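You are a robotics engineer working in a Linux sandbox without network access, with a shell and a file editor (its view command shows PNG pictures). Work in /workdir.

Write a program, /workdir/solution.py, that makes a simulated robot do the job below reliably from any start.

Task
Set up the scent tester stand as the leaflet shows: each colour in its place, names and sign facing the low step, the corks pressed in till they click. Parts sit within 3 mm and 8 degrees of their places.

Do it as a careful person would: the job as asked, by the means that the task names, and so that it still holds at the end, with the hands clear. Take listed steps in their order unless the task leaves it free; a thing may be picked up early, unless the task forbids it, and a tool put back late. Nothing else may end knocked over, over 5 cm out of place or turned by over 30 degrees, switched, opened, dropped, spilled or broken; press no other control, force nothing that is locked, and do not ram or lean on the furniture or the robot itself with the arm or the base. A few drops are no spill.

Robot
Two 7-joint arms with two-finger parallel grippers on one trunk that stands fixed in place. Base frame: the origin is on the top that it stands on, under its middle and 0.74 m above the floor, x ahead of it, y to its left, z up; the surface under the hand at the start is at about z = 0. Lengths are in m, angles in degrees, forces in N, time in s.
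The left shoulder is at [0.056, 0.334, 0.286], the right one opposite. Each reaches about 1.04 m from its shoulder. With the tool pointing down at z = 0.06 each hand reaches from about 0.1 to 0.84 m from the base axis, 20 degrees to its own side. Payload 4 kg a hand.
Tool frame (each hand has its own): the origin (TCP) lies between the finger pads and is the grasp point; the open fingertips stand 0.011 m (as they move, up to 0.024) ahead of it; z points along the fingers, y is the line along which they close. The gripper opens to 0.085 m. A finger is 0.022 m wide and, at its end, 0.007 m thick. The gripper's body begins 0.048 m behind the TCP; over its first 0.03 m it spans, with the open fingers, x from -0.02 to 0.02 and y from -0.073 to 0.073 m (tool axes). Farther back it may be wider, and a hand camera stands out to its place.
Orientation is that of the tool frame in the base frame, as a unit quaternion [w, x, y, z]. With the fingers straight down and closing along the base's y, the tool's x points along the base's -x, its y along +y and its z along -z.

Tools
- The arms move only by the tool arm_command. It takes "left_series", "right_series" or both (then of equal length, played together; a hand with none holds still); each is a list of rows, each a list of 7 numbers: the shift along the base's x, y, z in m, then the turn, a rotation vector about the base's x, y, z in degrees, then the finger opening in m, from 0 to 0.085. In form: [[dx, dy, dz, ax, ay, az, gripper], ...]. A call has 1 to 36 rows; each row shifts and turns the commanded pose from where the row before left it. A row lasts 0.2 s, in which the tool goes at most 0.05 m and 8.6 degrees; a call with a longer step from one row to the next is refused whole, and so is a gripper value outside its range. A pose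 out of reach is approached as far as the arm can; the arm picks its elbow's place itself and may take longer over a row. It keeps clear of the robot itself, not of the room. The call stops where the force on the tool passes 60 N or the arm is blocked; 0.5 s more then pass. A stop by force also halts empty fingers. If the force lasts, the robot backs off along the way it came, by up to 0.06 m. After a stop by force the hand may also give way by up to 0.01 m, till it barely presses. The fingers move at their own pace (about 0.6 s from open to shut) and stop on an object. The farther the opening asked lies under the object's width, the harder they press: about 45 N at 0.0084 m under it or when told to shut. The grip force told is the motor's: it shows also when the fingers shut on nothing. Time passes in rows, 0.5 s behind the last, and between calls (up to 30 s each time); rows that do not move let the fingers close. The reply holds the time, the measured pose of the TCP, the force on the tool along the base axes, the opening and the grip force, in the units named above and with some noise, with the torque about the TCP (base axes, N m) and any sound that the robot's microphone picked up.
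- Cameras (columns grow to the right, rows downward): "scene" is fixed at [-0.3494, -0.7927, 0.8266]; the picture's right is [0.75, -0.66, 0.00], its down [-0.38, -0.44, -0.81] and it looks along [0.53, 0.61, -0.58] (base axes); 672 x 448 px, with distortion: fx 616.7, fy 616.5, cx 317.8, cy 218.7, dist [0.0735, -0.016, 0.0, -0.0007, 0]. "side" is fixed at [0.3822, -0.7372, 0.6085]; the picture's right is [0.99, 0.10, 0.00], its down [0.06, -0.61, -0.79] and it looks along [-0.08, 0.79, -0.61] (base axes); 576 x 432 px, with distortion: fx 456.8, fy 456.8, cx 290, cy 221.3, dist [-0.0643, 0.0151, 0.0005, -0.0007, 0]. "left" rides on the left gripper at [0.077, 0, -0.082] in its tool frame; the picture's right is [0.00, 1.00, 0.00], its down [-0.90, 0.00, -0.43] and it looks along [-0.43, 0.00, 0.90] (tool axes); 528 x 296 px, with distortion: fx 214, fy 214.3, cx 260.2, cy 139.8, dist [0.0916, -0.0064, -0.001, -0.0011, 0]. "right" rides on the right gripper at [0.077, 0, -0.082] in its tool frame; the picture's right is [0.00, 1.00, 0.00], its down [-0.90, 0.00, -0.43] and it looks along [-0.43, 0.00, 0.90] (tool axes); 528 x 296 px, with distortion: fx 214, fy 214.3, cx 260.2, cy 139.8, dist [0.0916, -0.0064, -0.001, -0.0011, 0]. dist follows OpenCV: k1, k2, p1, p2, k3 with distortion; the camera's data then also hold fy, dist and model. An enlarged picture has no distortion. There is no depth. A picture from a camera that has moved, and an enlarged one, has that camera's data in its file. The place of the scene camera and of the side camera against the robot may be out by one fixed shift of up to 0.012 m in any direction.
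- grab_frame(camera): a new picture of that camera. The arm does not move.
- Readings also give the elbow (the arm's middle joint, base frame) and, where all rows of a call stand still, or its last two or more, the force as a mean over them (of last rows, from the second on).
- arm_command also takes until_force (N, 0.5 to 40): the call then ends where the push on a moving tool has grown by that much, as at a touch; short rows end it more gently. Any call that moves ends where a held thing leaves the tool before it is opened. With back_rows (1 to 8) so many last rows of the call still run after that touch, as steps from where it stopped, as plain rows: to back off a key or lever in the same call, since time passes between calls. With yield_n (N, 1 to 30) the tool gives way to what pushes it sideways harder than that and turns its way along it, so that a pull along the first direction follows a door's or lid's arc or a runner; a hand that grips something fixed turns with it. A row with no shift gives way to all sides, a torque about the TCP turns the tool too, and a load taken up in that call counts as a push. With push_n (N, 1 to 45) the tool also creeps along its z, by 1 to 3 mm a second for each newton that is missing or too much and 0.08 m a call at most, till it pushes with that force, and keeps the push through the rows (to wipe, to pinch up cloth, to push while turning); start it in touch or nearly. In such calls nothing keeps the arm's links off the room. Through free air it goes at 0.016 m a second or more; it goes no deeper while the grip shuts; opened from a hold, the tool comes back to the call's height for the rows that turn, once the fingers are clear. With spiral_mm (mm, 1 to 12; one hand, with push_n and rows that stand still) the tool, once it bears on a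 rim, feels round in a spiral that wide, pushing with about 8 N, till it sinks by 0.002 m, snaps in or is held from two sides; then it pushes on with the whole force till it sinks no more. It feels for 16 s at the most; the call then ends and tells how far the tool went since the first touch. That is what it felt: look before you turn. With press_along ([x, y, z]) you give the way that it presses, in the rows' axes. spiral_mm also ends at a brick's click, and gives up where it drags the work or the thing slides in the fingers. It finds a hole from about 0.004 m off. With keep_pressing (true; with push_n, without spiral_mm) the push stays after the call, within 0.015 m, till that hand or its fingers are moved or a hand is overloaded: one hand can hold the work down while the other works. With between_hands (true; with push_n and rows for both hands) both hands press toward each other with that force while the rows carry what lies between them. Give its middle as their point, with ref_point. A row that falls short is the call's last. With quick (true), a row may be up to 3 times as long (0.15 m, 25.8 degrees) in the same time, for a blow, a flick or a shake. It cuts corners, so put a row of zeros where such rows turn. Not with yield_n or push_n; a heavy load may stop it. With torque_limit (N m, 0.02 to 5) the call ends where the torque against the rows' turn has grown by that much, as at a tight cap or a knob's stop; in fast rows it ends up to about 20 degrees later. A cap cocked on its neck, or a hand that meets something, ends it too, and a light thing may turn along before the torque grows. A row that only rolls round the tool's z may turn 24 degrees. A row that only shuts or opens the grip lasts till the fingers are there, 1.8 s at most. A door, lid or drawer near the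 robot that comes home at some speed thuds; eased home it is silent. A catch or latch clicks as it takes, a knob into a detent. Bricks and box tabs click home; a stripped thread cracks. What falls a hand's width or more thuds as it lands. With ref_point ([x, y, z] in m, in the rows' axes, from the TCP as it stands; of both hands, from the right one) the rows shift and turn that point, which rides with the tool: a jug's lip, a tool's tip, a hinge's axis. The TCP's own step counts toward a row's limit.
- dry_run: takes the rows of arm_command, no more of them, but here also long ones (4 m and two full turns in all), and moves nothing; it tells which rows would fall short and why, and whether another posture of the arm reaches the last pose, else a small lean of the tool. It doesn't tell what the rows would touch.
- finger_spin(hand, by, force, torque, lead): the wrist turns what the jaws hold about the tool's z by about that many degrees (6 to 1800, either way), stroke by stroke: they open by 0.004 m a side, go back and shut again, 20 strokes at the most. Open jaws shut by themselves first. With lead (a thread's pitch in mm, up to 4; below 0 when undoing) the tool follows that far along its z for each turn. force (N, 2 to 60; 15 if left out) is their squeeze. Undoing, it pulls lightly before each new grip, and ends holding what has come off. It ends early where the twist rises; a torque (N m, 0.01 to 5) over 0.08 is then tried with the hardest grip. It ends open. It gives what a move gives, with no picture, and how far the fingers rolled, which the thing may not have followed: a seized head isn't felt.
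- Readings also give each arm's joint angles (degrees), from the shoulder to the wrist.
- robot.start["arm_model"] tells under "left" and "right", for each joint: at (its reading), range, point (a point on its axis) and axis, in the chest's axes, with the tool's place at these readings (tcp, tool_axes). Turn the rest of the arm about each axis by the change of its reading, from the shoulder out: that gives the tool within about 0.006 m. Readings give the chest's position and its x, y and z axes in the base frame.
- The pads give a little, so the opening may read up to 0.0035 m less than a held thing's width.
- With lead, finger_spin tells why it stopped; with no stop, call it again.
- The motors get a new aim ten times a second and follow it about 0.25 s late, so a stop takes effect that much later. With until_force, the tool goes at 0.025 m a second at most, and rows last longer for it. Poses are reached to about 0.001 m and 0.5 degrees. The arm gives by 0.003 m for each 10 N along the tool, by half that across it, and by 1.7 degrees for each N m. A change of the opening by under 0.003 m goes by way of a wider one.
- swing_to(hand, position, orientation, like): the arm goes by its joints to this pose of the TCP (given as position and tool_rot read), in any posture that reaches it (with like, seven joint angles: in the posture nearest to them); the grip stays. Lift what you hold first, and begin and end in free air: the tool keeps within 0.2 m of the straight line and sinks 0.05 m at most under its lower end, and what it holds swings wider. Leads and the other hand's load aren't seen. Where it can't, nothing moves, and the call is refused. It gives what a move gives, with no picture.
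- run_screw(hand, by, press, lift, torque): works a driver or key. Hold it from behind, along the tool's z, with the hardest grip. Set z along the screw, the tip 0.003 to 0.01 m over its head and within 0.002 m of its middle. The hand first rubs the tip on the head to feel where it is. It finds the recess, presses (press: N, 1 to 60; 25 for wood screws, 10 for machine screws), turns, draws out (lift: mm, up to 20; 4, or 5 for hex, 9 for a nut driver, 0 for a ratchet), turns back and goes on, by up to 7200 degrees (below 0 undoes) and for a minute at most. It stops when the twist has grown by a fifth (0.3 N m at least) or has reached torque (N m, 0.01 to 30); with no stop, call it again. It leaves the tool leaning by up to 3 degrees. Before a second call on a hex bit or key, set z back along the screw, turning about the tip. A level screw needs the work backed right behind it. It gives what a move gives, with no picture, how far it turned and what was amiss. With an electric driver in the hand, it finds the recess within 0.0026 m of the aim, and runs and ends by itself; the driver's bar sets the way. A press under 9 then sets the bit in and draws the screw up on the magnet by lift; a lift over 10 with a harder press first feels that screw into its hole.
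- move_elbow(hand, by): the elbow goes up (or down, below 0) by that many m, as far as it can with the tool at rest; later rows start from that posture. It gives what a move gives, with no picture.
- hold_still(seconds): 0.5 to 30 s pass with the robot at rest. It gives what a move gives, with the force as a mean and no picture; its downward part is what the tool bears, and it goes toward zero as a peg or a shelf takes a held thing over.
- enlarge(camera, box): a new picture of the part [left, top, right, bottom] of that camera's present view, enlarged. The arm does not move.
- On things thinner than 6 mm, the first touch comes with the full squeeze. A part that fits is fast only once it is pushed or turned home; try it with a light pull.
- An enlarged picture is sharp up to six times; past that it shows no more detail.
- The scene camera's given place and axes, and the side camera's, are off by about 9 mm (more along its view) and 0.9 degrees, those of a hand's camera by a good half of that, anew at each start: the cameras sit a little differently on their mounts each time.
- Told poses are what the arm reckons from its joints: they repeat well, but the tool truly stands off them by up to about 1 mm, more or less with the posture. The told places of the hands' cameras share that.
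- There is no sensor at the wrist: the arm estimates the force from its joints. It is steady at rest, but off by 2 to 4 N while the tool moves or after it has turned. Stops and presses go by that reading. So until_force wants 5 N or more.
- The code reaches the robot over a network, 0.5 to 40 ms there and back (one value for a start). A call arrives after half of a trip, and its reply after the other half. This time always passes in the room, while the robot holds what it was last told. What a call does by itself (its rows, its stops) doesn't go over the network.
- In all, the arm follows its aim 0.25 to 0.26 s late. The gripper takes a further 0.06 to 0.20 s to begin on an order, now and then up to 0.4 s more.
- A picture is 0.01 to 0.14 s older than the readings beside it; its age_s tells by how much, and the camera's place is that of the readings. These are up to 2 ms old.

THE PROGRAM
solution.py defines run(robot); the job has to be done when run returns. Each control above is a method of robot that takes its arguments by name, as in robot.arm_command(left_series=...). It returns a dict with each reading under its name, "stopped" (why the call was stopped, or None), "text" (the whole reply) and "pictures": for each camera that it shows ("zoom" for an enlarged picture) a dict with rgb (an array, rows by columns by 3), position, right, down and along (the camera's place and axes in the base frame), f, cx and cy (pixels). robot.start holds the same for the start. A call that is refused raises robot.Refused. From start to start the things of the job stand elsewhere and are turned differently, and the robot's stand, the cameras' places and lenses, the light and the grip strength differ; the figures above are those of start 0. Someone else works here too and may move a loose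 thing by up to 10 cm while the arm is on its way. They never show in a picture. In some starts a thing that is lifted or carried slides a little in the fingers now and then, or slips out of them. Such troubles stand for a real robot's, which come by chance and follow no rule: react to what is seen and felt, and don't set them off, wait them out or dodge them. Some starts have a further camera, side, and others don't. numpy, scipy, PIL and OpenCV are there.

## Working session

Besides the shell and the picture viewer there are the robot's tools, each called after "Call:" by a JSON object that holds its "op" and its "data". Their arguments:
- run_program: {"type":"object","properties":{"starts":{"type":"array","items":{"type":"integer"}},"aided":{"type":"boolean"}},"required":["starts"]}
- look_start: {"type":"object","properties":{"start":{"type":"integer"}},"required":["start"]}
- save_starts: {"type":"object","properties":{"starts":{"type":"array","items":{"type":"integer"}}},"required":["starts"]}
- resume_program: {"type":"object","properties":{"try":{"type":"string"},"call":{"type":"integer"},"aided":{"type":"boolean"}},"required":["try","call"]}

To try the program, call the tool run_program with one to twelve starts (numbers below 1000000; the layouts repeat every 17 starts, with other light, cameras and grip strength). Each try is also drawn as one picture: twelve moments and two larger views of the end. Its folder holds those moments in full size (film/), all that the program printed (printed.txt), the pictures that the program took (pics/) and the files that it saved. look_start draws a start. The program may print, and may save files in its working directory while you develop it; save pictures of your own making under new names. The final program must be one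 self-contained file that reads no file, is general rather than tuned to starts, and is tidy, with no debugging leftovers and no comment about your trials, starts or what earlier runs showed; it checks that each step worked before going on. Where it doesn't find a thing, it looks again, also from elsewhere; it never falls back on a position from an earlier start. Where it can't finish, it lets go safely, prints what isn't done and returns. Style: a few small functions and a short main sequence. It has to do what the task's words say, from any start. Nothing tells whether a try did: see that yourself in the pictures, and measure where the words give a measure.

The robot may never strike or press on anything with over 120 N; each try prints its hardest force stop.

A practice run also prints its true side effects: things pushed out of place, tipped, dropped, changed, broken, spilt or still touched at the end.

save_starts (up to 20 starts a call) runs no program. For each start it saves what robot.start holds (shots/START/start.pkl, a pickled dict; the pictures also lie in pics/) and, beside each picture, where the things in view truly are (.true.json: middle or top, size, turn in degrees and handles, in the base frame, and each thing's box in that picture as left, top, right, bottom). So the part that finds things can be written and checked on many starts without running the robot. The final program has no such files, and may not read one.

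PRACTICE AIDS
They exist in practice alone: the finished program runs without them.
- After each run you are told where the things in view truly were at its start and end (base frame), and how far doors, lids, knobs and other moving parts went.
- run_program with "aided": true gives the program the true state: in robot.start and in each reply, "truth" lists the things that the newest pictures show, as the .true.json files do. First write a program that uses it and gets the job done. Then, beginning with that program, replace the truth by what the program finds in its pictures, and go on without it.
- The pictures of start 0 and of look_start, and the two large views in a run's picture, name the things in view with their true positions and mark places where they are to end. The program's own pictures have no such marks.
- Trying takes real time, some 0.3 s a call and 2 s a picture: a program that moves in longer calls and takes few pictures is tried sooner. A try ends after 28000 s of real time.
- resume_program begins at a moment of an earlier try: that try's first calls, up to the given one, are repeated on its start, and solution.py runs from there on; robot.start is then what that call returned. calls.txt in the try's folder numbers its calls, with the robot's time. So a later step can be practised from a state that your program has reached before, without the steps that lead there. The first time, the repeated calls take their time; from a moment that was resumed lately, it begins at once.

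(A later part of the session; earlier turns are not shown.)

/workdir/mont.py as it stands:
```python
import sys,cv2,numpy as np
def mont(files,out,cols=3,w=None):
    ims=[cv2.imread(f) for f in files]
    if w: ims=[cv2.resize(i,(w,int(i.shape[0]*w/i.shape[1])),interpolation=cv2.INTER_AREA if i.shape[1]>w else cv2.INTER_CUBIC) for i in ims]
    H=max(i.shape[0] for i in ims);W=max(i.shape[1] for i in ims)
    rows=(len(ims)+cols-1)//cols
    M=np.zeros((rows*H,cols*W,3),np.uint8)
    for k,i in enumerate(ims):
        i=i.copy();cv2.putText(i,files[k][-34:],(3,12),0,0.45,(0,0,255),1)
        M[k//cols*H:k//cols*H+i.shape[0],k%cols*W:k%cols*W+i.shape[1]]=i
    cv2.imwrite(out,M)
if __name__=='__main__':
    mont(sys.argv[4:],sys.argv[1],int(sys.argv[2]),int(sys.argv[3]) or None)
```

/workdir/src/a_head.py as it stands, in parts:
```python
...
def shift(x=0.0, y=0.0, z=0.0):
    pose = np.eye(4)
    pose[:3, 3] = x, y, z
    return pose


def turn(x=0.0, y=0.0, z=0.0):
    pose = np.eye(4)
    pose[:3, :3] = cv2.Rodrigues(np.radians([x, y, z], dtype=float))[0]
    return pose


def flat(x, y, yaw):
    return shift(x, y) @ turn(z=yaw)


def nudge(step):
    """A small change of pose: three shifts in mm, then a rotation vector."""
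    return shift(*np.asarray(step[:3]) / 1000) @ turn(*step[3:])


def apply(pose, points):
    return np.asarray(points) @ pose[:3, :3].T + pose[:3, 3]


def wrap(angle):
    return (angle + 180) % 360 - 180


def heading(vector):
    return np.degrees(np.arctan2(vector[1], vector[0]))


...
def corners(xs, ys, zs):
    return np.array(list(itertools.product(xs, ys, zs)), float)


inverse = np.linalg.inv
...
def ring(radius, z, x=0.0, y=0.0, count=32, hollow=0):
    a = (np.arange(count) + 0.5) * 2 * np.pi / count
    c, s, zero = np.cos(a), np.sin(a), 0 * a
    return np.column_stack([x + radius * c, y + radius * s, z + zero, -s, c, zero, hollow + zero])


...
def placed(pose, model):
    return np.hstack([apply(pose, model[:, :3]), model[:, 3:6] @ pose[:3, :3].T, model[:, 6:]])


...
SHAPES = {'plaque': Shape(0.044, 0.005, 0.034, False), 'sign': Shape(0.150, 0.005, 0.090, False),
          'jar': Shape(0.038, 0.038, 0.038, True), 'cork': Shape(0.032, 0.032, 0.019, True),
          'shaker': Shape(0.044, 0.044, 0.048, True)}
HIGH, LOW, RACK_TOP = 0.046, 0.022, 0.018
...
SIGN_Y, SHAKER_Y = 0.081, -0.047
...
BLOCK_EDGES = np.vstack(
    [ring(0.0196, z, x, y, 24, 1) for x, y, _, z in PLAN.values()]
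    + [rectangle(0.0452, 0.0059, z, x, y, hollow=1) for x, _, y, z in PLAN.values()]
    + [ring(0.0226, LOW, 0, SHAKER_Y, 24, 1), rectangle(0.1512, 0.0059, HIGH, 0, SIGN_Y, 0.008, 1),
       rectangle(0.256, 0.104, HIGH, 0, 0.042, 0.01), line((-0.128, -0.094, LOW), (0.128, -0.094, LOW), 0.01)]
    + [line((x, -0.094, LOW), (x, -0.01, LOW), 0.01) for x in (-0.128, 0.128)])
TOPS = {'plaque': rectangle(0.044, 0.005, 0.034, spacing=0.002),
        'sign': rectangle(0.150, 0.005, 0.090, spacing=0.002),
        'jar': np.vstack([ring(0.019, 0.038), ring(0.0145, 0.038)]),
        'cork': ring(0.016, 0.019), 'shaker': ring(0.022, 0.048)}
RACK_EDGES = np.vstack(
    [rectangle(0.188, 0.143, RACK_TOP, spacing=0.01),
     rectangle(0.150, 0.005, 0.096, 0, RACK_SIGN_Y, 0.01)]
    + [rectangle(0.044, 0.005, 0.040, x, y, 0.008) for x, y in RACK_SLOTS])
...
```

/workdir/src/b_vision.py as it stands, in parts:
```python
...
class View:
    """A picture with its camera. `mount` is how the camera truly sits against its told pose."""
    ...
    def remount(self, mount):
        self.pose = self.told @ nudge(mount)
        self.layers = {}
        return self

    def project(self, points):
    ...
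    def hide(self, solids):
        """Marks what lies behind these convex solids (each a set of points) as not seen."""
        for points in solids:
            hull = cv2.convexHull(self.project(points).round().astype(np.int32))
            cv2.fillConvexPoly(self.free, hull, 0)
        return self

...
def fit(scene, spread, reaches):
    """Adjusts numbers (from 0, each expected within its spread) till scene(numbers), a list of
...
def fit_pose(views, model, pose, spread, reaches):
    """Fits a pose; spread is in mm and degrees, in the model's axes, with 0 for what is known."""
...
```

View /tmp/a.png

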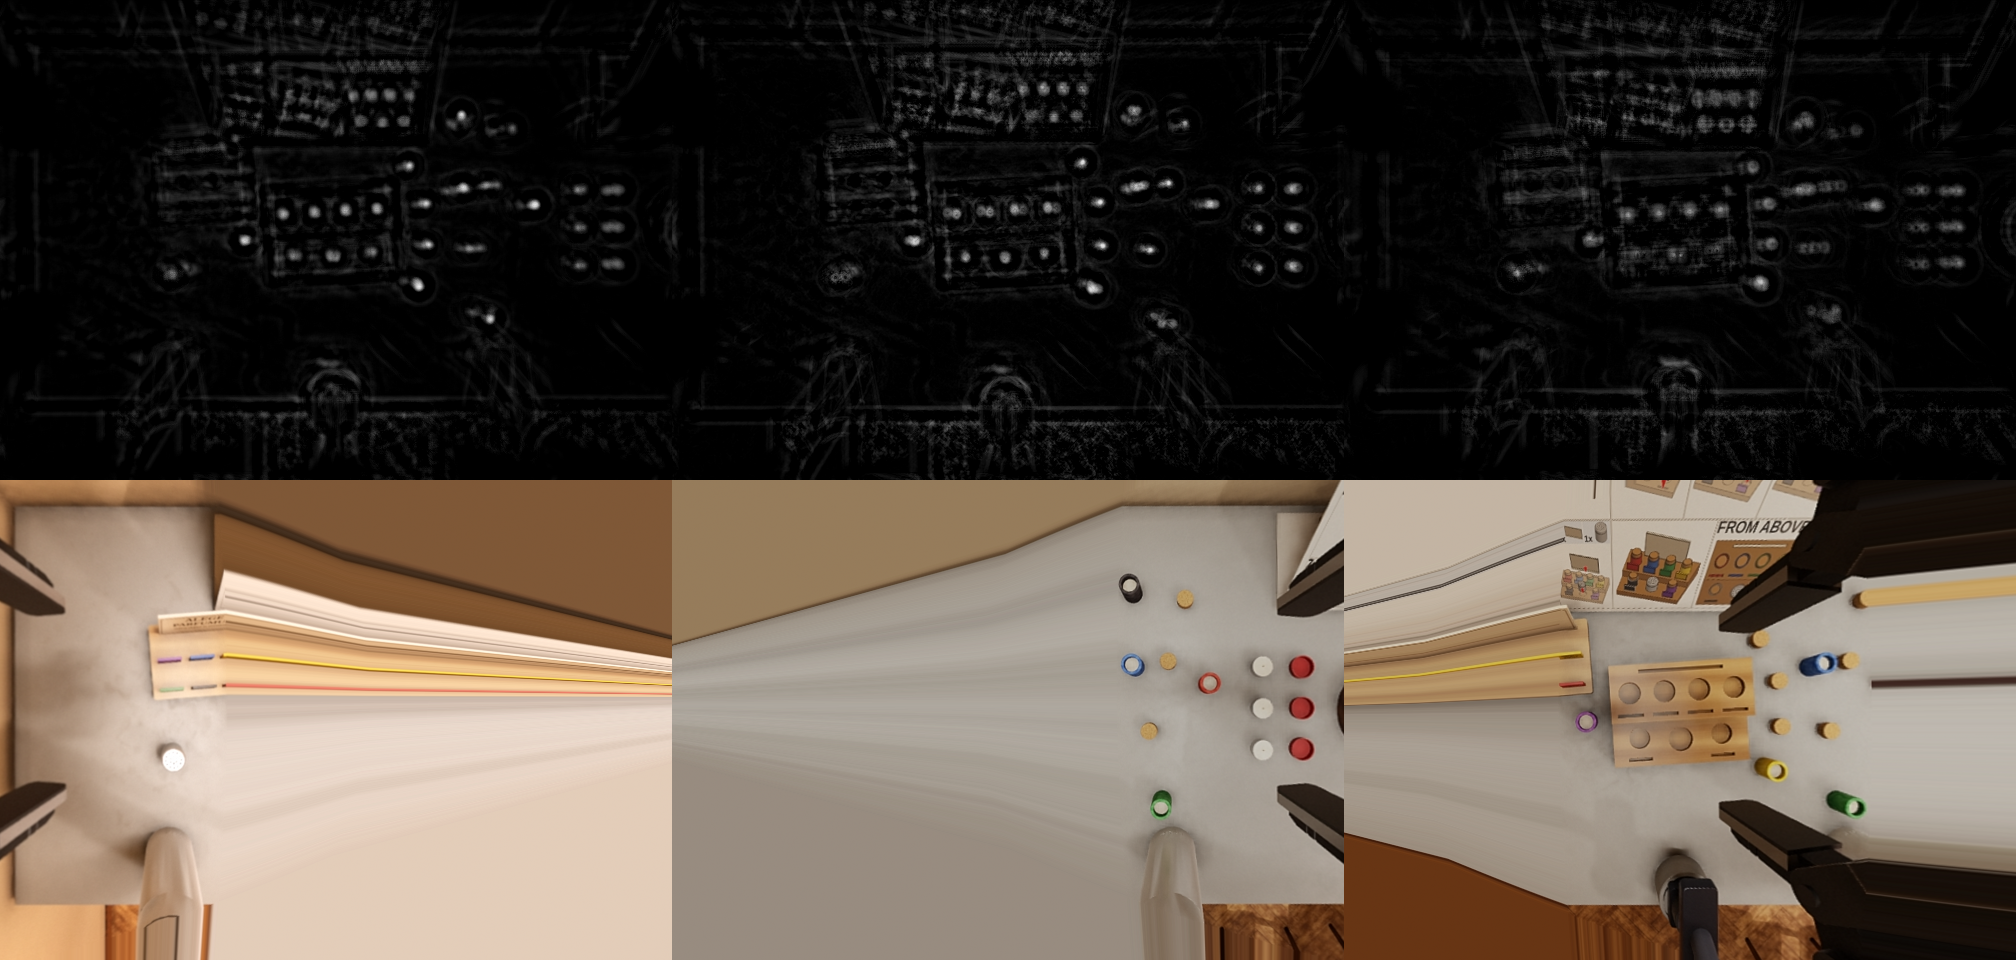

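```bash
cd /workdir; cat > src/c_arm.py <<'E'

# ---------------------------------------------------------------- the arms

UPPER_ARM, FOREARM, WRIST = 0.4208, 0.3144, 0.3095
SIDES = {'left': 1, 'right': -1}
JOINT_LOW = np.array([-175, -126, -175, 2, -175, -117, -175])
JOINT_HIGH = np.array([175, 126, 175, 145, 175, 117, 175])
PARKED = np.array([0, -15, 0, 60, 0, 85, 0])
DOWN = turn(x=180)
Solid = namedtuple('Solid', 'pose shape')


class Trouble(Exception):
    """A step did not work."""


def fingertip(opening):
    """How far the fingertips stand ahead of the TCP."""
    return np.sqrt(0.057 ** 2 - (opening / 2 - 0.006) ** 2) - 0.0328


def finger_solids(opening):
    inner, tip, solids = opening / 2, fingertip(opening), []
    for side in (1, -1):
        def level(half_x, near, far, z):
            return corners((-half_x, half_x), (side * near, side * far), (z,))
        joint = level(0.019, inner, inner + 0.031, tip - 0.047)
        solids += [np.vstack([level(0.011, inner, inner + 0.007, tip), level(0.011, inner, inner + 0.007, tip - 0.006)]),
                   np.vstack([level(0.011, inner, inner + 0.013, tip - 0.006), level(0.011, inner, inner + 0.013, tip - 0.047)]),
                   np.vstack([joint, level(0.019, 0.005, 0.062 + 0.18 * opening, -0.062 - 0.3 * opening)])]
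    return solids


def box(xs, ys, zs):
    return np.vstack([corners(xs, ys, (z,)) for z in zs])


def skin(solids):
    """Points spread over solids, each given as two rectangles of four corners."""
    blends = [np.kron([1 - t, t], np.kron([1 - a, a], [1 - b, b]))
              for t in np.linspace(0, 1, 7) for a in (0, 0.5, 1) for b in (0, 0.5, 1)]
    return np.vstack([np.array(blends) @ solid for solid in solids])


HAND_BODY = np.vstack(
    [skin([box((-0.055, 0.055), (-0.02, 0.02), (-0.079, -0.117)), box((0.055, 0.1), (-0.02, 0.02), (-0.078, -0.115)),
           box((0.04, 0.083), (-0.047, 0.047), (-0.133, -0.175))])]
    + [ring(0.04 if z > -0.13 else 0.048 if z > -0.25 else 0.066, z, count=12)[:, :3]
       for z in np.arange(-0.085, -0.38, -0.03)])


def hand_points(opening):
    return np.vstack([skin(finger_solids(opening)), HAND_BODY])


def clearance(points, solids):
    """The least distance from the points to upright boxes and cylinders; below 0 inside one."""
    least, middle = 0.05, points.mean(axis=0)
    span = np.linalg.norm(points - middle, axis=1).max()
    for pose, shape in solids:
        if np.linalg.norm(apply(pose, (0, 0, shape.height / 2)) - middle) > span + least + max(shape[:3]):
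            continue
        x, y, z = ((points - pose[:3, 3]) @ pose[:3, :3]).T
        sides = [np.hypot(x, y) - shape.length / 2] if shape.round else [
            np.abs(x) - shape.length / 2, np.abs(y) - shape.width / 2]
        out = np.array(sides + [np.abs(z - shape.height / 2) - shape.height / 2])
        least = min(least, (np.linalg.norm(np.maximum(out, 0), axis=0) + np.minimum(out.max(axis=0), 0)).min())
    return least


def euler_zyz(pose, near):
    """Angles about z, y and z that give the pose's turn, the first within 90 of `near`."""
    first, second = heading(pose[:, 2]), np.degrees(np.arccos(np.clip(pose[2, 2], -1, 1)))
    if abs(wrap(first - near)) > 90:
        first, second = wrap(first + 180), -second
    return [first, second, heading((turn(y=-second) @ turn(z=-first) @ pose)[:, 0])]


def shifted(pose, dz):
    return shift(z=dz) @ pose


class Arm:
    """One arm with its gripper and camera."""

    def __init__(self, robot, name):
        self.robot, self.name, self.side = robot, name, SIDES[name]
        self.shoulder = shift(0.06, 0.33 * self.side, 0.2858)
        self.signs = np.array([-self.side, 1, self.side, 1, self.side, 1, self.side])
        self.mount, self.opening, self.reading = np.zeros(6), 0.085, robot.start

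    def read(self, what):
        return np.array(self.reading[f'{self.name}_{what}'])

    @property
    def pose(self):
        pose = shift(*self.read('position'))
        pose[:3, :3] = Rotation.from_quat(self.read('tool_rot'), scalar_first=True).as_matrix()
        return pose

    def pose_at(self, joints):
        q = joints * self.signs
        return (self.shoulder @ turn(z=q[0]) @ turn(y=q[1]) @ turn(z=q[2]) @ shift(z=UPPER_ARM) @ turn(y=q[3])
                @ shift(z=FOREARM) @ turn(z=q[4]) @ turn(y=q[5]) @ turn(z=q[6] + 180) @ shift(z=WRIST))

    def joints_at(self, pose, swivel=0):
        """Elbow-up joint angles for the pose, or None if one would be at its limit."""
        wrist = apply(pose, (0, 0, -WRIST)) - self.shoulder[:3, 3]
        far = np.linalg.norm(wrist)
        if not 0.2 < far < UPPER_ARM + FOREARM - 0.01:
            return None
        bend, rise, slope = np.degrees(np.arccos([
            (far ** 2 - UPPER_ARM ** 2 - FOREARM ** 2) / (2 * UPPER_ARM * FOREARM),
            (far ** 2 + UPPER_ARM ** 2 - FOREARM ** 2) / (2 * UPPER_ARM * far), wrist[2] / far]))
        upper = turn(z=heading(wrist)) @ turn(y=slope) @ turn(z=swivel) @ turn(y=-rise)
        hand = (upper @ turn(y=bend)).T @ pose @ turn(z=180)
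        joints = np.array(euler_zyz(upper, heading(wrist)) + [bend] + euler_zyz(hand, 0)) * self.signs
        return joints if np.all((joints > JOINT_LOW + 4) & (joints < JOINT_HIGH - 4)) else None

    def swing(self, pose, joints):
        quaternion = Rotation.from_matrix(pose[:3, :3]).as_quat(scalar_first=True)
        try:
            self.reading = self.robot.swing_to(hand=self.name, position=pose[:3, 3].tolist(),
                                               orientation=quaternion.tolist(), like=joints.tolist())
        except self.robot.Refused as refusal:
            raise Trouble(f'the {self.name} arm could not swing: {refusal}') from refusal
        if self.reading['stopped']:
            raise Trouble(f'the {self.name} arm was stopped: {self.reading["stopped"]}')

    def rows(self, pose, step):
        way = pose[:3, 3] - self.pose[:3, 3]
        twist = Rotation.from_matrix(pose[:3, :3] @ self.pose[:3, :3].T).as_rotvec(degrees=True)
        count = int(np.clip(np.ceil(max(np.linalg.norm(way) / step, np.linalg.norm(twist) / 6)), 1, 36))
        return [[*(way / count).tolist(), *(twist / count).tolist(), self.opening]] * count

    def command(self, rows, **options):
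        """Plays rows; returns why they were stopped, or None."""
        self.reading = self.robot.arm_command(**{f'{self.name}_series': rows}, **options)
        return self.reading['stopped']

    def move(self, pose, step=0.02, **options):
        return self.command(self.rows(pose, step), **options)

    def can_move(self, pose):
        return 'fall short' not in self.robot.dry_run(**{f'{self.name}_series': self.rows(pose, 0.02)})['text']

    def settle(self, pose):
        """Goes to the pose through free air, and corrects till it is there."""
        for _ in range(4):
            if self.move(pose):
                raise Trouble(f'the {self.name} arm was stopped: {self.reading["stopped"]}')
            miss = inverse(pose) @ self.pose
            if np.linalg.norm(miss[:3, 3]) < 0.00025 and np.abs(miss[:3, :3] - np.eye(3)).max() < 0.003:
                return
        if np.linalg.norm(miss[:3, 3]) > 0.002:
            raise Trouble(f'the {self.name} arm fell short')

    def grip(self, opening):
        self.opening = float(opening)
        self.command([[0, 0, 0, 0, 0, 0, self.opening]])

    def look(self, points=None):
        """A picture with the arm at rest: the whole one, or enlarged round the points."""
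        self.reading = self.robot.hold_still(seconds=0.5)
        if points is None:
            picture = self.robot.grab_frame(camera=self.name)['pictures'][self.name]
        else:
            whole = View(self.robot.start['pictures'][self.name])
            whole.pose = self.pose @ self.camera @ nudge(self.mount)
            pixels, size = whole.project(points), np.array(whole.free.shape[::-1])
            low, high = np.clip([pixels.min(axis=0) - 8, pixels.max(axis=0) + 8], 0, size)
            half = size / 2 * np.clip(((high - low) / size).max(), 1 / 4, 0.95)
            middle = np.clip((low + high) / 2, half, size - half)
            frame = np.round([*(middle - half), *(middle + half)]).astype(int).tolist()
            picture = self.robot.enlarge(camera=self.name, box=frame)['pictures']['zoom']
        fingers = finger_solids(float(self.read('width')))
        return View(picture, self.mount).hide([apply(self.pose, solid) for solid in fingers])

    @property
    def camera(self):
        """The camera's told pose in the tool frame."""
        return shift(0.077, 0, -0.082) @ turn(y=-25.5) @ turn(z=90)
E
cat > dev/tail.py <<'E'


# ---- development wrapper
import pickle as _pickle, time as _time, traceback as _tb
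_log = open('log.txt', 'w')
np.set_printoptions(precision=4, suppress=True, linewidth=200)
def note(*a):
    print(*a, file=_log, flush=True)
def xyy(p):
    return np.array([*(p[:3, 3] * 1000), heading(p[:, 0])]).round(2)
def six(p):
    return np.array([*(p[:3, 3] * 1000), *Rotation.from_matrix(p[:3, :3]).as_rotvec(degrees=True)]).round(2)
class _Proxy:
    def __init__(s, robot):
        s.r, s.start, s.Refused, s.n, s.rec = robot, robot.start, robot.Refused, 0, []
    def __getattr__(s, name):
        def call(**kw):
            s.n += 1
            try:
                r = getattr(s.r, name)(**kw)
            except s.Refused as e:
                note(f'  #{s.n} {name} REFUSED {e}'); s.rec.append((name, kw, str(e))); raise
            keep = dict(r)
            if r.get('pictures'):
                keep['pictures'] = {k: {**p, 'rgb': cv2.imencode('.png', p['rgb'])[1]} for k, p in r['pictures'].items()}
            s.rec.append((name, kw, keep))
            h = kw.get('hand') or kw.get('camera') or ('left' if 'left_series' in kw else 'right')
            extra = {k: v for k, v in r.items() if not k.startswith(('left_', 'right_', 'chest', 'text', 'truth', 'time', 'stopped', 'pictures', 'left joints', 'right joints', 'taken')) and 'times; it' not in k}
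            opts = {k: v for k, v in kw.items() if not k.endswith('series') and k not in ('hand', 'position', 'orientation', 'like', 'camera')}
            if name != 'hold_still':
                note(f'  #{s.n} {name[:7]} {h[0]}', opts or '', *([f"t={r['time']} p={r[h+'_position']} F={r[h+'_contact_force']} w={r[h+'_width']} g={r[h+'_grasp_force']}"] if 'time' in r else []), 'STOP ' + str(r['stopped']) if r.get('stopped') else '', extra or '')
            return r
        return call
_run = run
def run(robot):
    p = _Proxy(robot)
    try:
        _run(p)
    except BaseException:
        note(_tb.format_exc()); raise
    finally:
        _pickle.dump((robot.start, p.rec), open('rec.pkl', 'wb'))
E
cat > /tmp/explore.py <<'E'
def hover(arm,pose):
    arm.swing(pose,arm.joints_at(pose))
def go(arm,x,y,z,yaw,lean=0):
    hover(arm,shift(x,y,z)@turn(z=yaw)@DOWN@turn(y=lean))
def calibrate(arm,block):
    az=heading(block[:3,3]-arm.shoulder[:3,3]); V=[]
    for d,side in((-90,.05),(-90,-.05),(0,0),(90,0)):
        hover(arm,shift(block[0,3],block[1,3],.19)@turn(z=az+d*arm.side)@DOWN@shift(.025,side))
        V.append(arm.look(placed(block,BLOCK_EDGES)[:,:3]))
    def mv(x): return block@nudge([x[6],x[7],0,0,0,x[8]])
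    x,sh=fit(lambda x:[(v.remount(x[:6]),placed(mv(x),BLOCK_EDGES)) for v in V],[4,4,4,.5,.5,.5,10,10,3],[20,16,12,8,6,4,3,2,2])
    arm.mount=x[:6]; note('calib',arm.name,x,sh,xyy(mv(x))); return mv(x)
def run(robot):
    T={t['name']:flat(*t['centre'][:2],t['yaw']) for t in robot.start['truth']}
    L,R=Arm(robot,'left'),Arm(robot,'right')
    note(six(inverse(L.pose@L.camera)@View(robot.start['pictures']['left']).told))
    go(R,.37,-.33,.36,0); R.swing(R.pose_at(PARKED),PARKED)
    go(L,.36,.3,.3,-90)
    B=calibrate(L,T['stepped tester block'])
    def closeups(arm,name,kind,yaws):
        P=T[name]; s=SHAPES[kind]
        for yaw,lean,back in yaws:
            go(arm,P[0,3],P[1,3],.17,yaw,lean)
            arm.settle(shift(P[0,3],P[1,3],s.height+.07)@turn(z=yaw)@DOWN@shift(back)@turn(y=lean))
            note(name,yaw); arm.look(apply(P,corners((-.03,.03),(-.03,.03),(0,s.height+.006))))
            arm.move(shifted(arm.pose,.06))
    def insert(arm,seat,G,depth,opening):
        go_to=seat@G; arm.move(shifted(arm.pose,.16-arm.pose[2,3])); hover(arm,shifted(go_to,.16-go_to[2,3]))
        arm.look(placed(B,BLOCK_EDGES)[:,:3])
        arm.settle(shifted(go_to,depth+.004)); arm.look(apply(arm.pose@inverse(G),corners((-.03,.03),(-.03,.03),(-.01,.045))))
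        arm.move(shifted(go_to,-.006),step=.002,until_force=8); arm.look(apply(arm.pose@inverse(G),corners((-.03,.03),(-.03,.03),(-.01,.045))))
        note('seated',six(inverse(seat)@arm.pose@inverse(G)),arm.read('mean force'))
        if opening:
            arm.grip(opening); arm.move(shifted(arm.pose,.06)); arm.look(apply(seat,corners((-.03,.03),(-.03,.03),(0,.045)))); arm.move(shifted(arm.pose,.06))
    def pick(arm,P,kind,yaw,deep,opening):
        s=SHAPES[kind]; G=turn(z=yaw)@shift(z=s.height-deep+fingertip(s.width))@DOWN
        hover(arm,shifted(P@G,.16-(P@G)[2,3])); arm.grip(opening); arm.settle(shifted(P@G,.055))
        pts=corners((-.03,.03),(-.03,.03),(0,s.height+.006))
        v=arm.look(apply(P,pts)); P,sh=fit_pose([v],TOPS[kind],P,[3,3,0,0,0,0 if s.round else 1],[12,8,4,2,2]); note(kind,xyy(P),sh)
        arm.settle(P@G); arm.look(apply(P,pts)); arm.grip(0); arm.look(apply(P,pts)); arm.move(shifted(arm.pose,.05),step=.01); arm.look(apply(arm.pose@inverse(G),pts)); return G
    P=T['blue name plaque']
    for yaw in(-100,-10,80):
        go(L,P[0,3],P[1,3],.2,yaw); L.look(placed(P,RACK_EDGES)[:,:3])
    G=pick(L,shifted(P,.006),'plaque',0,.012,.012)
    insert(L,B@shift(-.031,.003,HIGH-.012),G,.012,.012)
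    closeups(L,'steel shaker','shaker',[(-60,0,0),(40,0,0),(-60,-30,.01)])
    G=pick(L,T['steel shaker'],'shaker',-60,.02,.065)
    insert(L,B@shift(0,SHAKER_Y,LOW-.01)@turn(z=90-heading(G[:,0])),G,.01,.052)
    go(L,.37,.33,.36,0); L.swing(L.pose_at(PARKED),PARKED); go(R,.37,-.33,.36,0); go(R,.36,-.1,.3,0)
    B=calibrate(R,B)
    closeups(R,'blue scent tester','jar',[(90,0,0),(-60,0,0),(90,-30,.01)])
    T['tester cork']=flat(.452,-.288,0) 
    closeups(R,'tester cork','cork',[(90,0,0),(-60,0,0),(90,-30,.01)])
    G=pick(R,flat(*T['blue scent tester'][:2,3],0),'jar',0,.02,.06)
    insert(R,B@shift(-.031,.043,HIGH-.01)@turn(z=90),G,.01,.046)
    G=pick(R,T['tester cork'],'cork',0,.009,.05)
    seat=B@shift(-.031,.043,HIGH-.01+.038-.007)@turn(z=90)
    insert(R,seat,G,.007,0)
    for f in(10,15,20,25,30,40):
        R.command([[0,0,0,0,0,0,0]]*8,push_n=f); note(R.reading['text'][-200:]); note('pressed',f,six(inverse(seat)@R.pose@inverse(G)))
        R.look(apply(seat,corners((-.03,.03),(-.03,.03),(-.02,.025))))
    R.grip(.045); R.move(shifted(R.pose,.06)); R.look(apply(seat,corners((-.03,.03),(-.03,.03),(-.03,.025))))
E
cat src/a_head.py src/b_vision.py src/c_arm.py /tmp/explore.py dev/tail.py > solution.py; python3 -c "import solution"; rm -f log.txt
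```

```text
(no output)
```

Call:
{"op": "run_program", "data": {"starts": [0], "aided": true}}

```text
start 0: the program crashed; ended at 100 s after 62 calls; force stops 0; side effects: none; picture: runs/006_start0/film.png
truly, at the start (base frame, m): stepped tester block middle [0.344, 0.03, 0.023], turned -90.0 degrees; red scent tester middle [0.132, -0.232, 0.019], turned 7.0 degrees; red name plaque middle [0.327, 0.266, 0.023], turned -106.0 degrees; blue scent tester middle [0.433, -0.348, 0.019], turned 1.0 degrees; blue name plaque middle [0.396, 0.309, 0.023], turned -106.0 degrees; green scent tester middle [0.367, -0.213, 0.019], turned 103.0 degrees; green name plaque middle [0.36, 0.382, 0.023], turned -106.0 degrees; yellow scent tester middle [0.153, -0.075, 0.019], turned -146.0 degrees; yellow name plaque middle [0.38, 0.251, 0.023], turned -106.0 degrees; black scent tester middle [0.166, -0.335, 0.019], turned -105.0 degrees; black name plaque middle [0.343, 0.324, 0.023], turned -106.0 degrees; purple scent tester middle [0.432, -0.159, 0.019], turned -146.0 degrees; purple name plaque middle [0.413, 0.367, 0.023], turned -106.0 degrees; tester sign middle [0.449, 0.294, 0.051], turned -106.0 degrees; steel shaker middle [0.112, 0.205, 0.024], turned -23.0 degrees; tester cork middle [0.224, -0.162, 0.01], turned -127.0 degrees
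truly, at the end (base frame, m): stepped tester block middle [0.344, 0.03, 0.023], turned -90.0 degrees; red scent tester middle [0.132, -0.232, 0.019], turned 7.0 degrees; red name plaque middle [0.327, 0.267, 0.023], turned -106.0 degrees; blue scent tester middle [0.433, -0.348, 0.019], turned 1.0 degrees; blue name plaque middle [0.347, 0.061, 0.053], turned -90.0 degrees; green scent tester middle [0.367, -0.213, 0.019], turned 103.0 degrees; green name plaque middle [0.36, 0.382, 0.023], turned -106.0 degrees; yellow scent tester middle [0.153, -0.075, 0.019], turned -146.0 degrees; yellow name plaque middle [0.38, 0.251, 0.023], turned -106.0 degrees; black scent tester middle [0.166, -0.335, 0.019], turned -105.0 degrees; black name plaque middle [0.343, 0.324, 0.023], turned -106.0 degrees; purple scent tester middle [0.432, -0.159, 0.019], turned -146.0 degrees; purple name plaque middle [0.413, 0.367, 0.023], turned -106.0 degrees; tester sign middle [0.449, 0.294, 0.051], turned -106.0 degrees; steel shaker middle [0.112, 0.205, 0.024], turned -23.0 degrees; tester cork middle [0.224, -0.162, 0.01], turned -127.0 degrees
Traceback (most recent call last):
  File "solution.py", line 538, in run
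    _run(p)
    ~~~~^^^
  File "solution.py", line 484, in run
    closeups(L,'steel shaker','shaker',[(-60,0,0),(40,0,0),(-60,-30,.01)])
    ~~~~~~~~^^^^^^^^^^^^^^^^^^^^^^^^^^^^^^^^^^^^^^^^^^^^^^^^^^^^^^^^^^^^^^
  File "solution.py", line 461, in closeups
    go(arm,P[0,3],P[1,3],.17,yaw,lean)
    ~~^^^^^^^^^^^^^^^^^^^^^^^^^^^^^^^^
  File "solution.py", line 442, in go
    hover(arm,shift(x,y,z)@turn(z=yaw)@DOWN@turn(y=lean))
    ~~~~~^^^^^^^^^^^^^^^^^^^^^^^^^^^^^^^^^^^^^^^^^^^^^^^^
  File "solution.py", line 440, in hover
    arm.swing(pose,arm.joints_at(pose))
    ~~~~~~~~~^^^^^^^^^^^^^^^^^^^^^^^^^^
  File "solution.py", line 380, in swing
    orientation=quaternion.tolist(), like=joints.tolist())
                                          ^^^^^^^^^^^^^
AttributeError: 'NoneType' object has no attribute 'tolist'
```

```bash
cd /workdir; cut -c1-220 runs/006_start0/log.txt | head -62; python3 mont.py /tmp/a.png 3 0 $(ls runs/006_start0/pics/*zoom.png | tail -12)
```

```text
[-0.3   0.37  1.23  0.16 -0.04 -0.1 ]
  #1 swing_t r  t=7.6 p=[0.37, -0.3298, 0.3601] F=[0.7, 0.7, -1.2] w=0.0853 g=0.1  
  #2 swing_t r  t=9.9 p=[0.4109, -0.3301, 0.7161] F=[-0.6, 1.9, 0.3] w=0.0853 g=0.0  
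  #3 swing_t l  t=14.5 p=[0.3601, 0.2998, 0.3003] F=[-0.6, 2.1, 0.6] w=0.0853 g=0.0  
  #4 swing_t l  t=17.2 p=[0.2916, 0.0488, 0.1899] F=[-0.1, 2.5, 1.8] w=0.0853 g=0.0  
  #6 enlarge l {'box': [0, 0, 426, 239]}  
  #7 swing_t l  t=19.8 p=[0.3602, -0.0232, 0.1898] F=[-0.9, 2.2, -0.4] w=0.0853 g=0.0  
  #9 enlarge l {'box': [83, 0, 509, 239]}  
  #10 swing_t l  t=25.9 p=[0.361, 0.0115, 0.1901] F=[-1.5, 0.8, 0.7] w=0.0853 g=0.0  
  #12 enlarge l {'box': [58, 0, 462, 226]}  
  #13 swing_t l  t=32.0 p=[0.3621, 0.0473, 0.1899] F=[-0.8, -0.8, 1.1] w=0.0853 g=0.0  
  #15 enlarge l {'box': [60, 0, 461, 225]}  
calib left [ 0.1021 -5.2662  3.2665 -0.0792  0.0853  0.3483  0.528   0.4402  0.0953] 0.9770897832817338 [344.44  29.47   0.   -89.9 ]
  #16 swing_t l  t=43.1 p=[0.3959, 0.3088, 0.1999] F=[-0.8, 0.9, 1.4] w=0.0853 g=0.0  
  #18 enlarge l {'box': [88, 5, 440, 203]}  
  #19 swing_t l  t=49.4 p=[0.3961, 0.3092, 0.2001] F=[-0.2, 0.3, 1.0] w=0.0853 g=0.0  
  #21 enlarge l {'box': [137, 27, 392, 170]}  
  #22 swing_t l  t=55.6 p=[0.3964, 0.3095, 0.1997] F=[1.1, 0.3, 1.4] w=0.0853 g=0.0  
  #24 enlarge l {'box': [86, 5, 453, 210]}  
  #25 swing_t l  t=66.7 p=[0.3958, 0.3093, 0.16] F=[0.8, 1.5, 0.2] w=0.0853 g=0.1  
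  #26 arm_com l  t=68.4 p=[0.3959, 0.3093, 0.16] F=[1.4, 0.7, 0.7] w=0.0116 g=0.0  
  #27 arm_com l  t=69.5 p=[0.3953, 0.3091, 0.1076] F=[-0.3, 1.8, 1.8] w=0.0116 g=0.1  
  #28 arm_com l  t=70.2 p=[0.3964, 0.3082, 0.1065] F=[-2.2, 0.5, 0.8] w=0.0116 g=0.1  
  #29 arm_com l  t=70.9 p=[0.3961, 0.3095, 0.1073] F=[0.0, -0.5, -0.2] w=0.0116 g=0.1  
  #30 arm_com l  t=71.6 p=[0.396, 0.3085, 0.1075] F=[-0.1, 0.5, 0.6] w=0.0116 g=0.0  
  #32 enlarge l {'box': [168, 94, 353, 198]}  
plaque [ 396.38  308.9     6.   -106.26] 0.9090909090909091
  #33 arm_com l  t=73.8 p=[0.3966, 0.3093, 0.0518] F=[-0.6, 0.7, 1.1] w=0.0116 g=0.1  
  #34 arm_com l  t=74.5 p=[0.396, 0.3084, 0.0519] F=[-0.1, 1.7, 0.8] w=0.0116 g=0.0  
  #35 arm_com l  t=75.2 p=[0.3967, 0.3092, 0.0521] F=[1.0, 0.3, 1.1] w=0.0116 g=0.3  
  #36 arm_com l  t=76.0 p=[0.3968, 0.3093, 0.052] F=[0.3, 0.6, -0.2] w=0.0116 g=0.1  
  #38 enlarge l {'box': [132, 119, 389, 263]}  
  #39 arm_com l  t=77.9 p=[0.3961, 0.3085, 0.052] F=[1.9, 1.5, 1.0] w=0.0048 g=41.9  
  #41 enlarge l {'box': [132, 120, 388, 264]}  
  #42 arm_com l  t=80.7 p=[0.3962, 0.3084, 0.1021] F=[-1.9, 0.3, 0.3] w=0.0048 g=42.1  
  #44 enlarge l {'box': [132, 119, 388, 263]}  
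  #45 arm_com l  t=82.8 p=[0.3965, 0.3087, 0.1599] F=[1.2, 0.9, 0.0] w=0.0048 g=42.2  
  #46 swing_t l  t=86.3 p=[0.347, 0.0598, 0.1593] F=[0.5, 1.0, 1.1] w=0.0048 g=41.8  
  #48 enlarge l {'box': [57, 0, 445, 217]}  
  #49 arm_com l  t=88.7 p=[0.3475, 0.0609, 0.0961] F=[-0.6, 0.9, 1.0] w=0.0048 g=42.3  
  #50 arm_com l  t=89.4 p=[0.3475, 0.061, 0.0966] F=[-0.6, 0.8, 1.1] w=0.0048 g=41.9  
  #51 arm_com l  t=90.1 p=[0.3466, 0.0602, 0.0957] F=[-2.4, 1.8, 1.3] w=0.0048 g=42.1  
  #52 arm_com l  t=90.8 p=[0.3483, 0.0599, 0.0964] F=[0.6, -0.2, 1.9] w=0.0048 g=41.9  
  #54 enlarge l {'box': [119, 113, 402, 272]}  
  #55 arm_com l {'until_force': 8} t=94.7 p=[0.3472, 0.0608, 0.0818] F=[-0.8, -2.1, 0.3] w=0.0048 g=42.5 STOP stopped in row 11 (left hand): the force on the tool changed by as much as was asked; the commanded pose now l
  #57 enlarge l {'box': [119, 113, 401, 272]}  
seated [ 0.1  -0.02  1.71  0.08 -0.4   0.31] [-0.85 -1.97  0.29]
  #58 arm_com l  t=96.6 p=[0.3473, 0.0606, 0.0818] F=[-0.7, 0.3, -2.7] w=0.012 g=0.2  
  #59 arm_com l  t=97.7 p=[0.3473, 0.0603, 0.1425] F=[0.4, -1.4, -3.3] w=0.012 g=0.1  
  #61 enlarge l {'box': [167, 93, 353, 197]}  
  #62 arm_com l  t=99.9 p=[0.3472, 0.0606, 0.2022] F=[0.2, -0.2, -2.6] w=0.012 g=0.0  
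Traceback (most recent call last):
  File "solution.py", line 538, in run
    _run(p)
    ~~~~^^^
  File "solution.py", line 484, in run
    closeups(L,'steel shaker','shaker',[(-60,0,0),(40,0,0),(-60,-30,.01)])
    ~~~~~~~~^^^^^^^^^^^^^^^^^^^^^^^^^^^^^^^^^^^^^^^^^^^^^^^^^^^^^^^^^^^^^^
  File "solution.py", line 461, in closeups
    go(arm,P[0,3],P[1,3],.17,yaw,lean)
    ~~^^^^^^^^^^^^^^^^^^^^^^^^^^^^^^^^
  File "solution.py", line 442, in go
```

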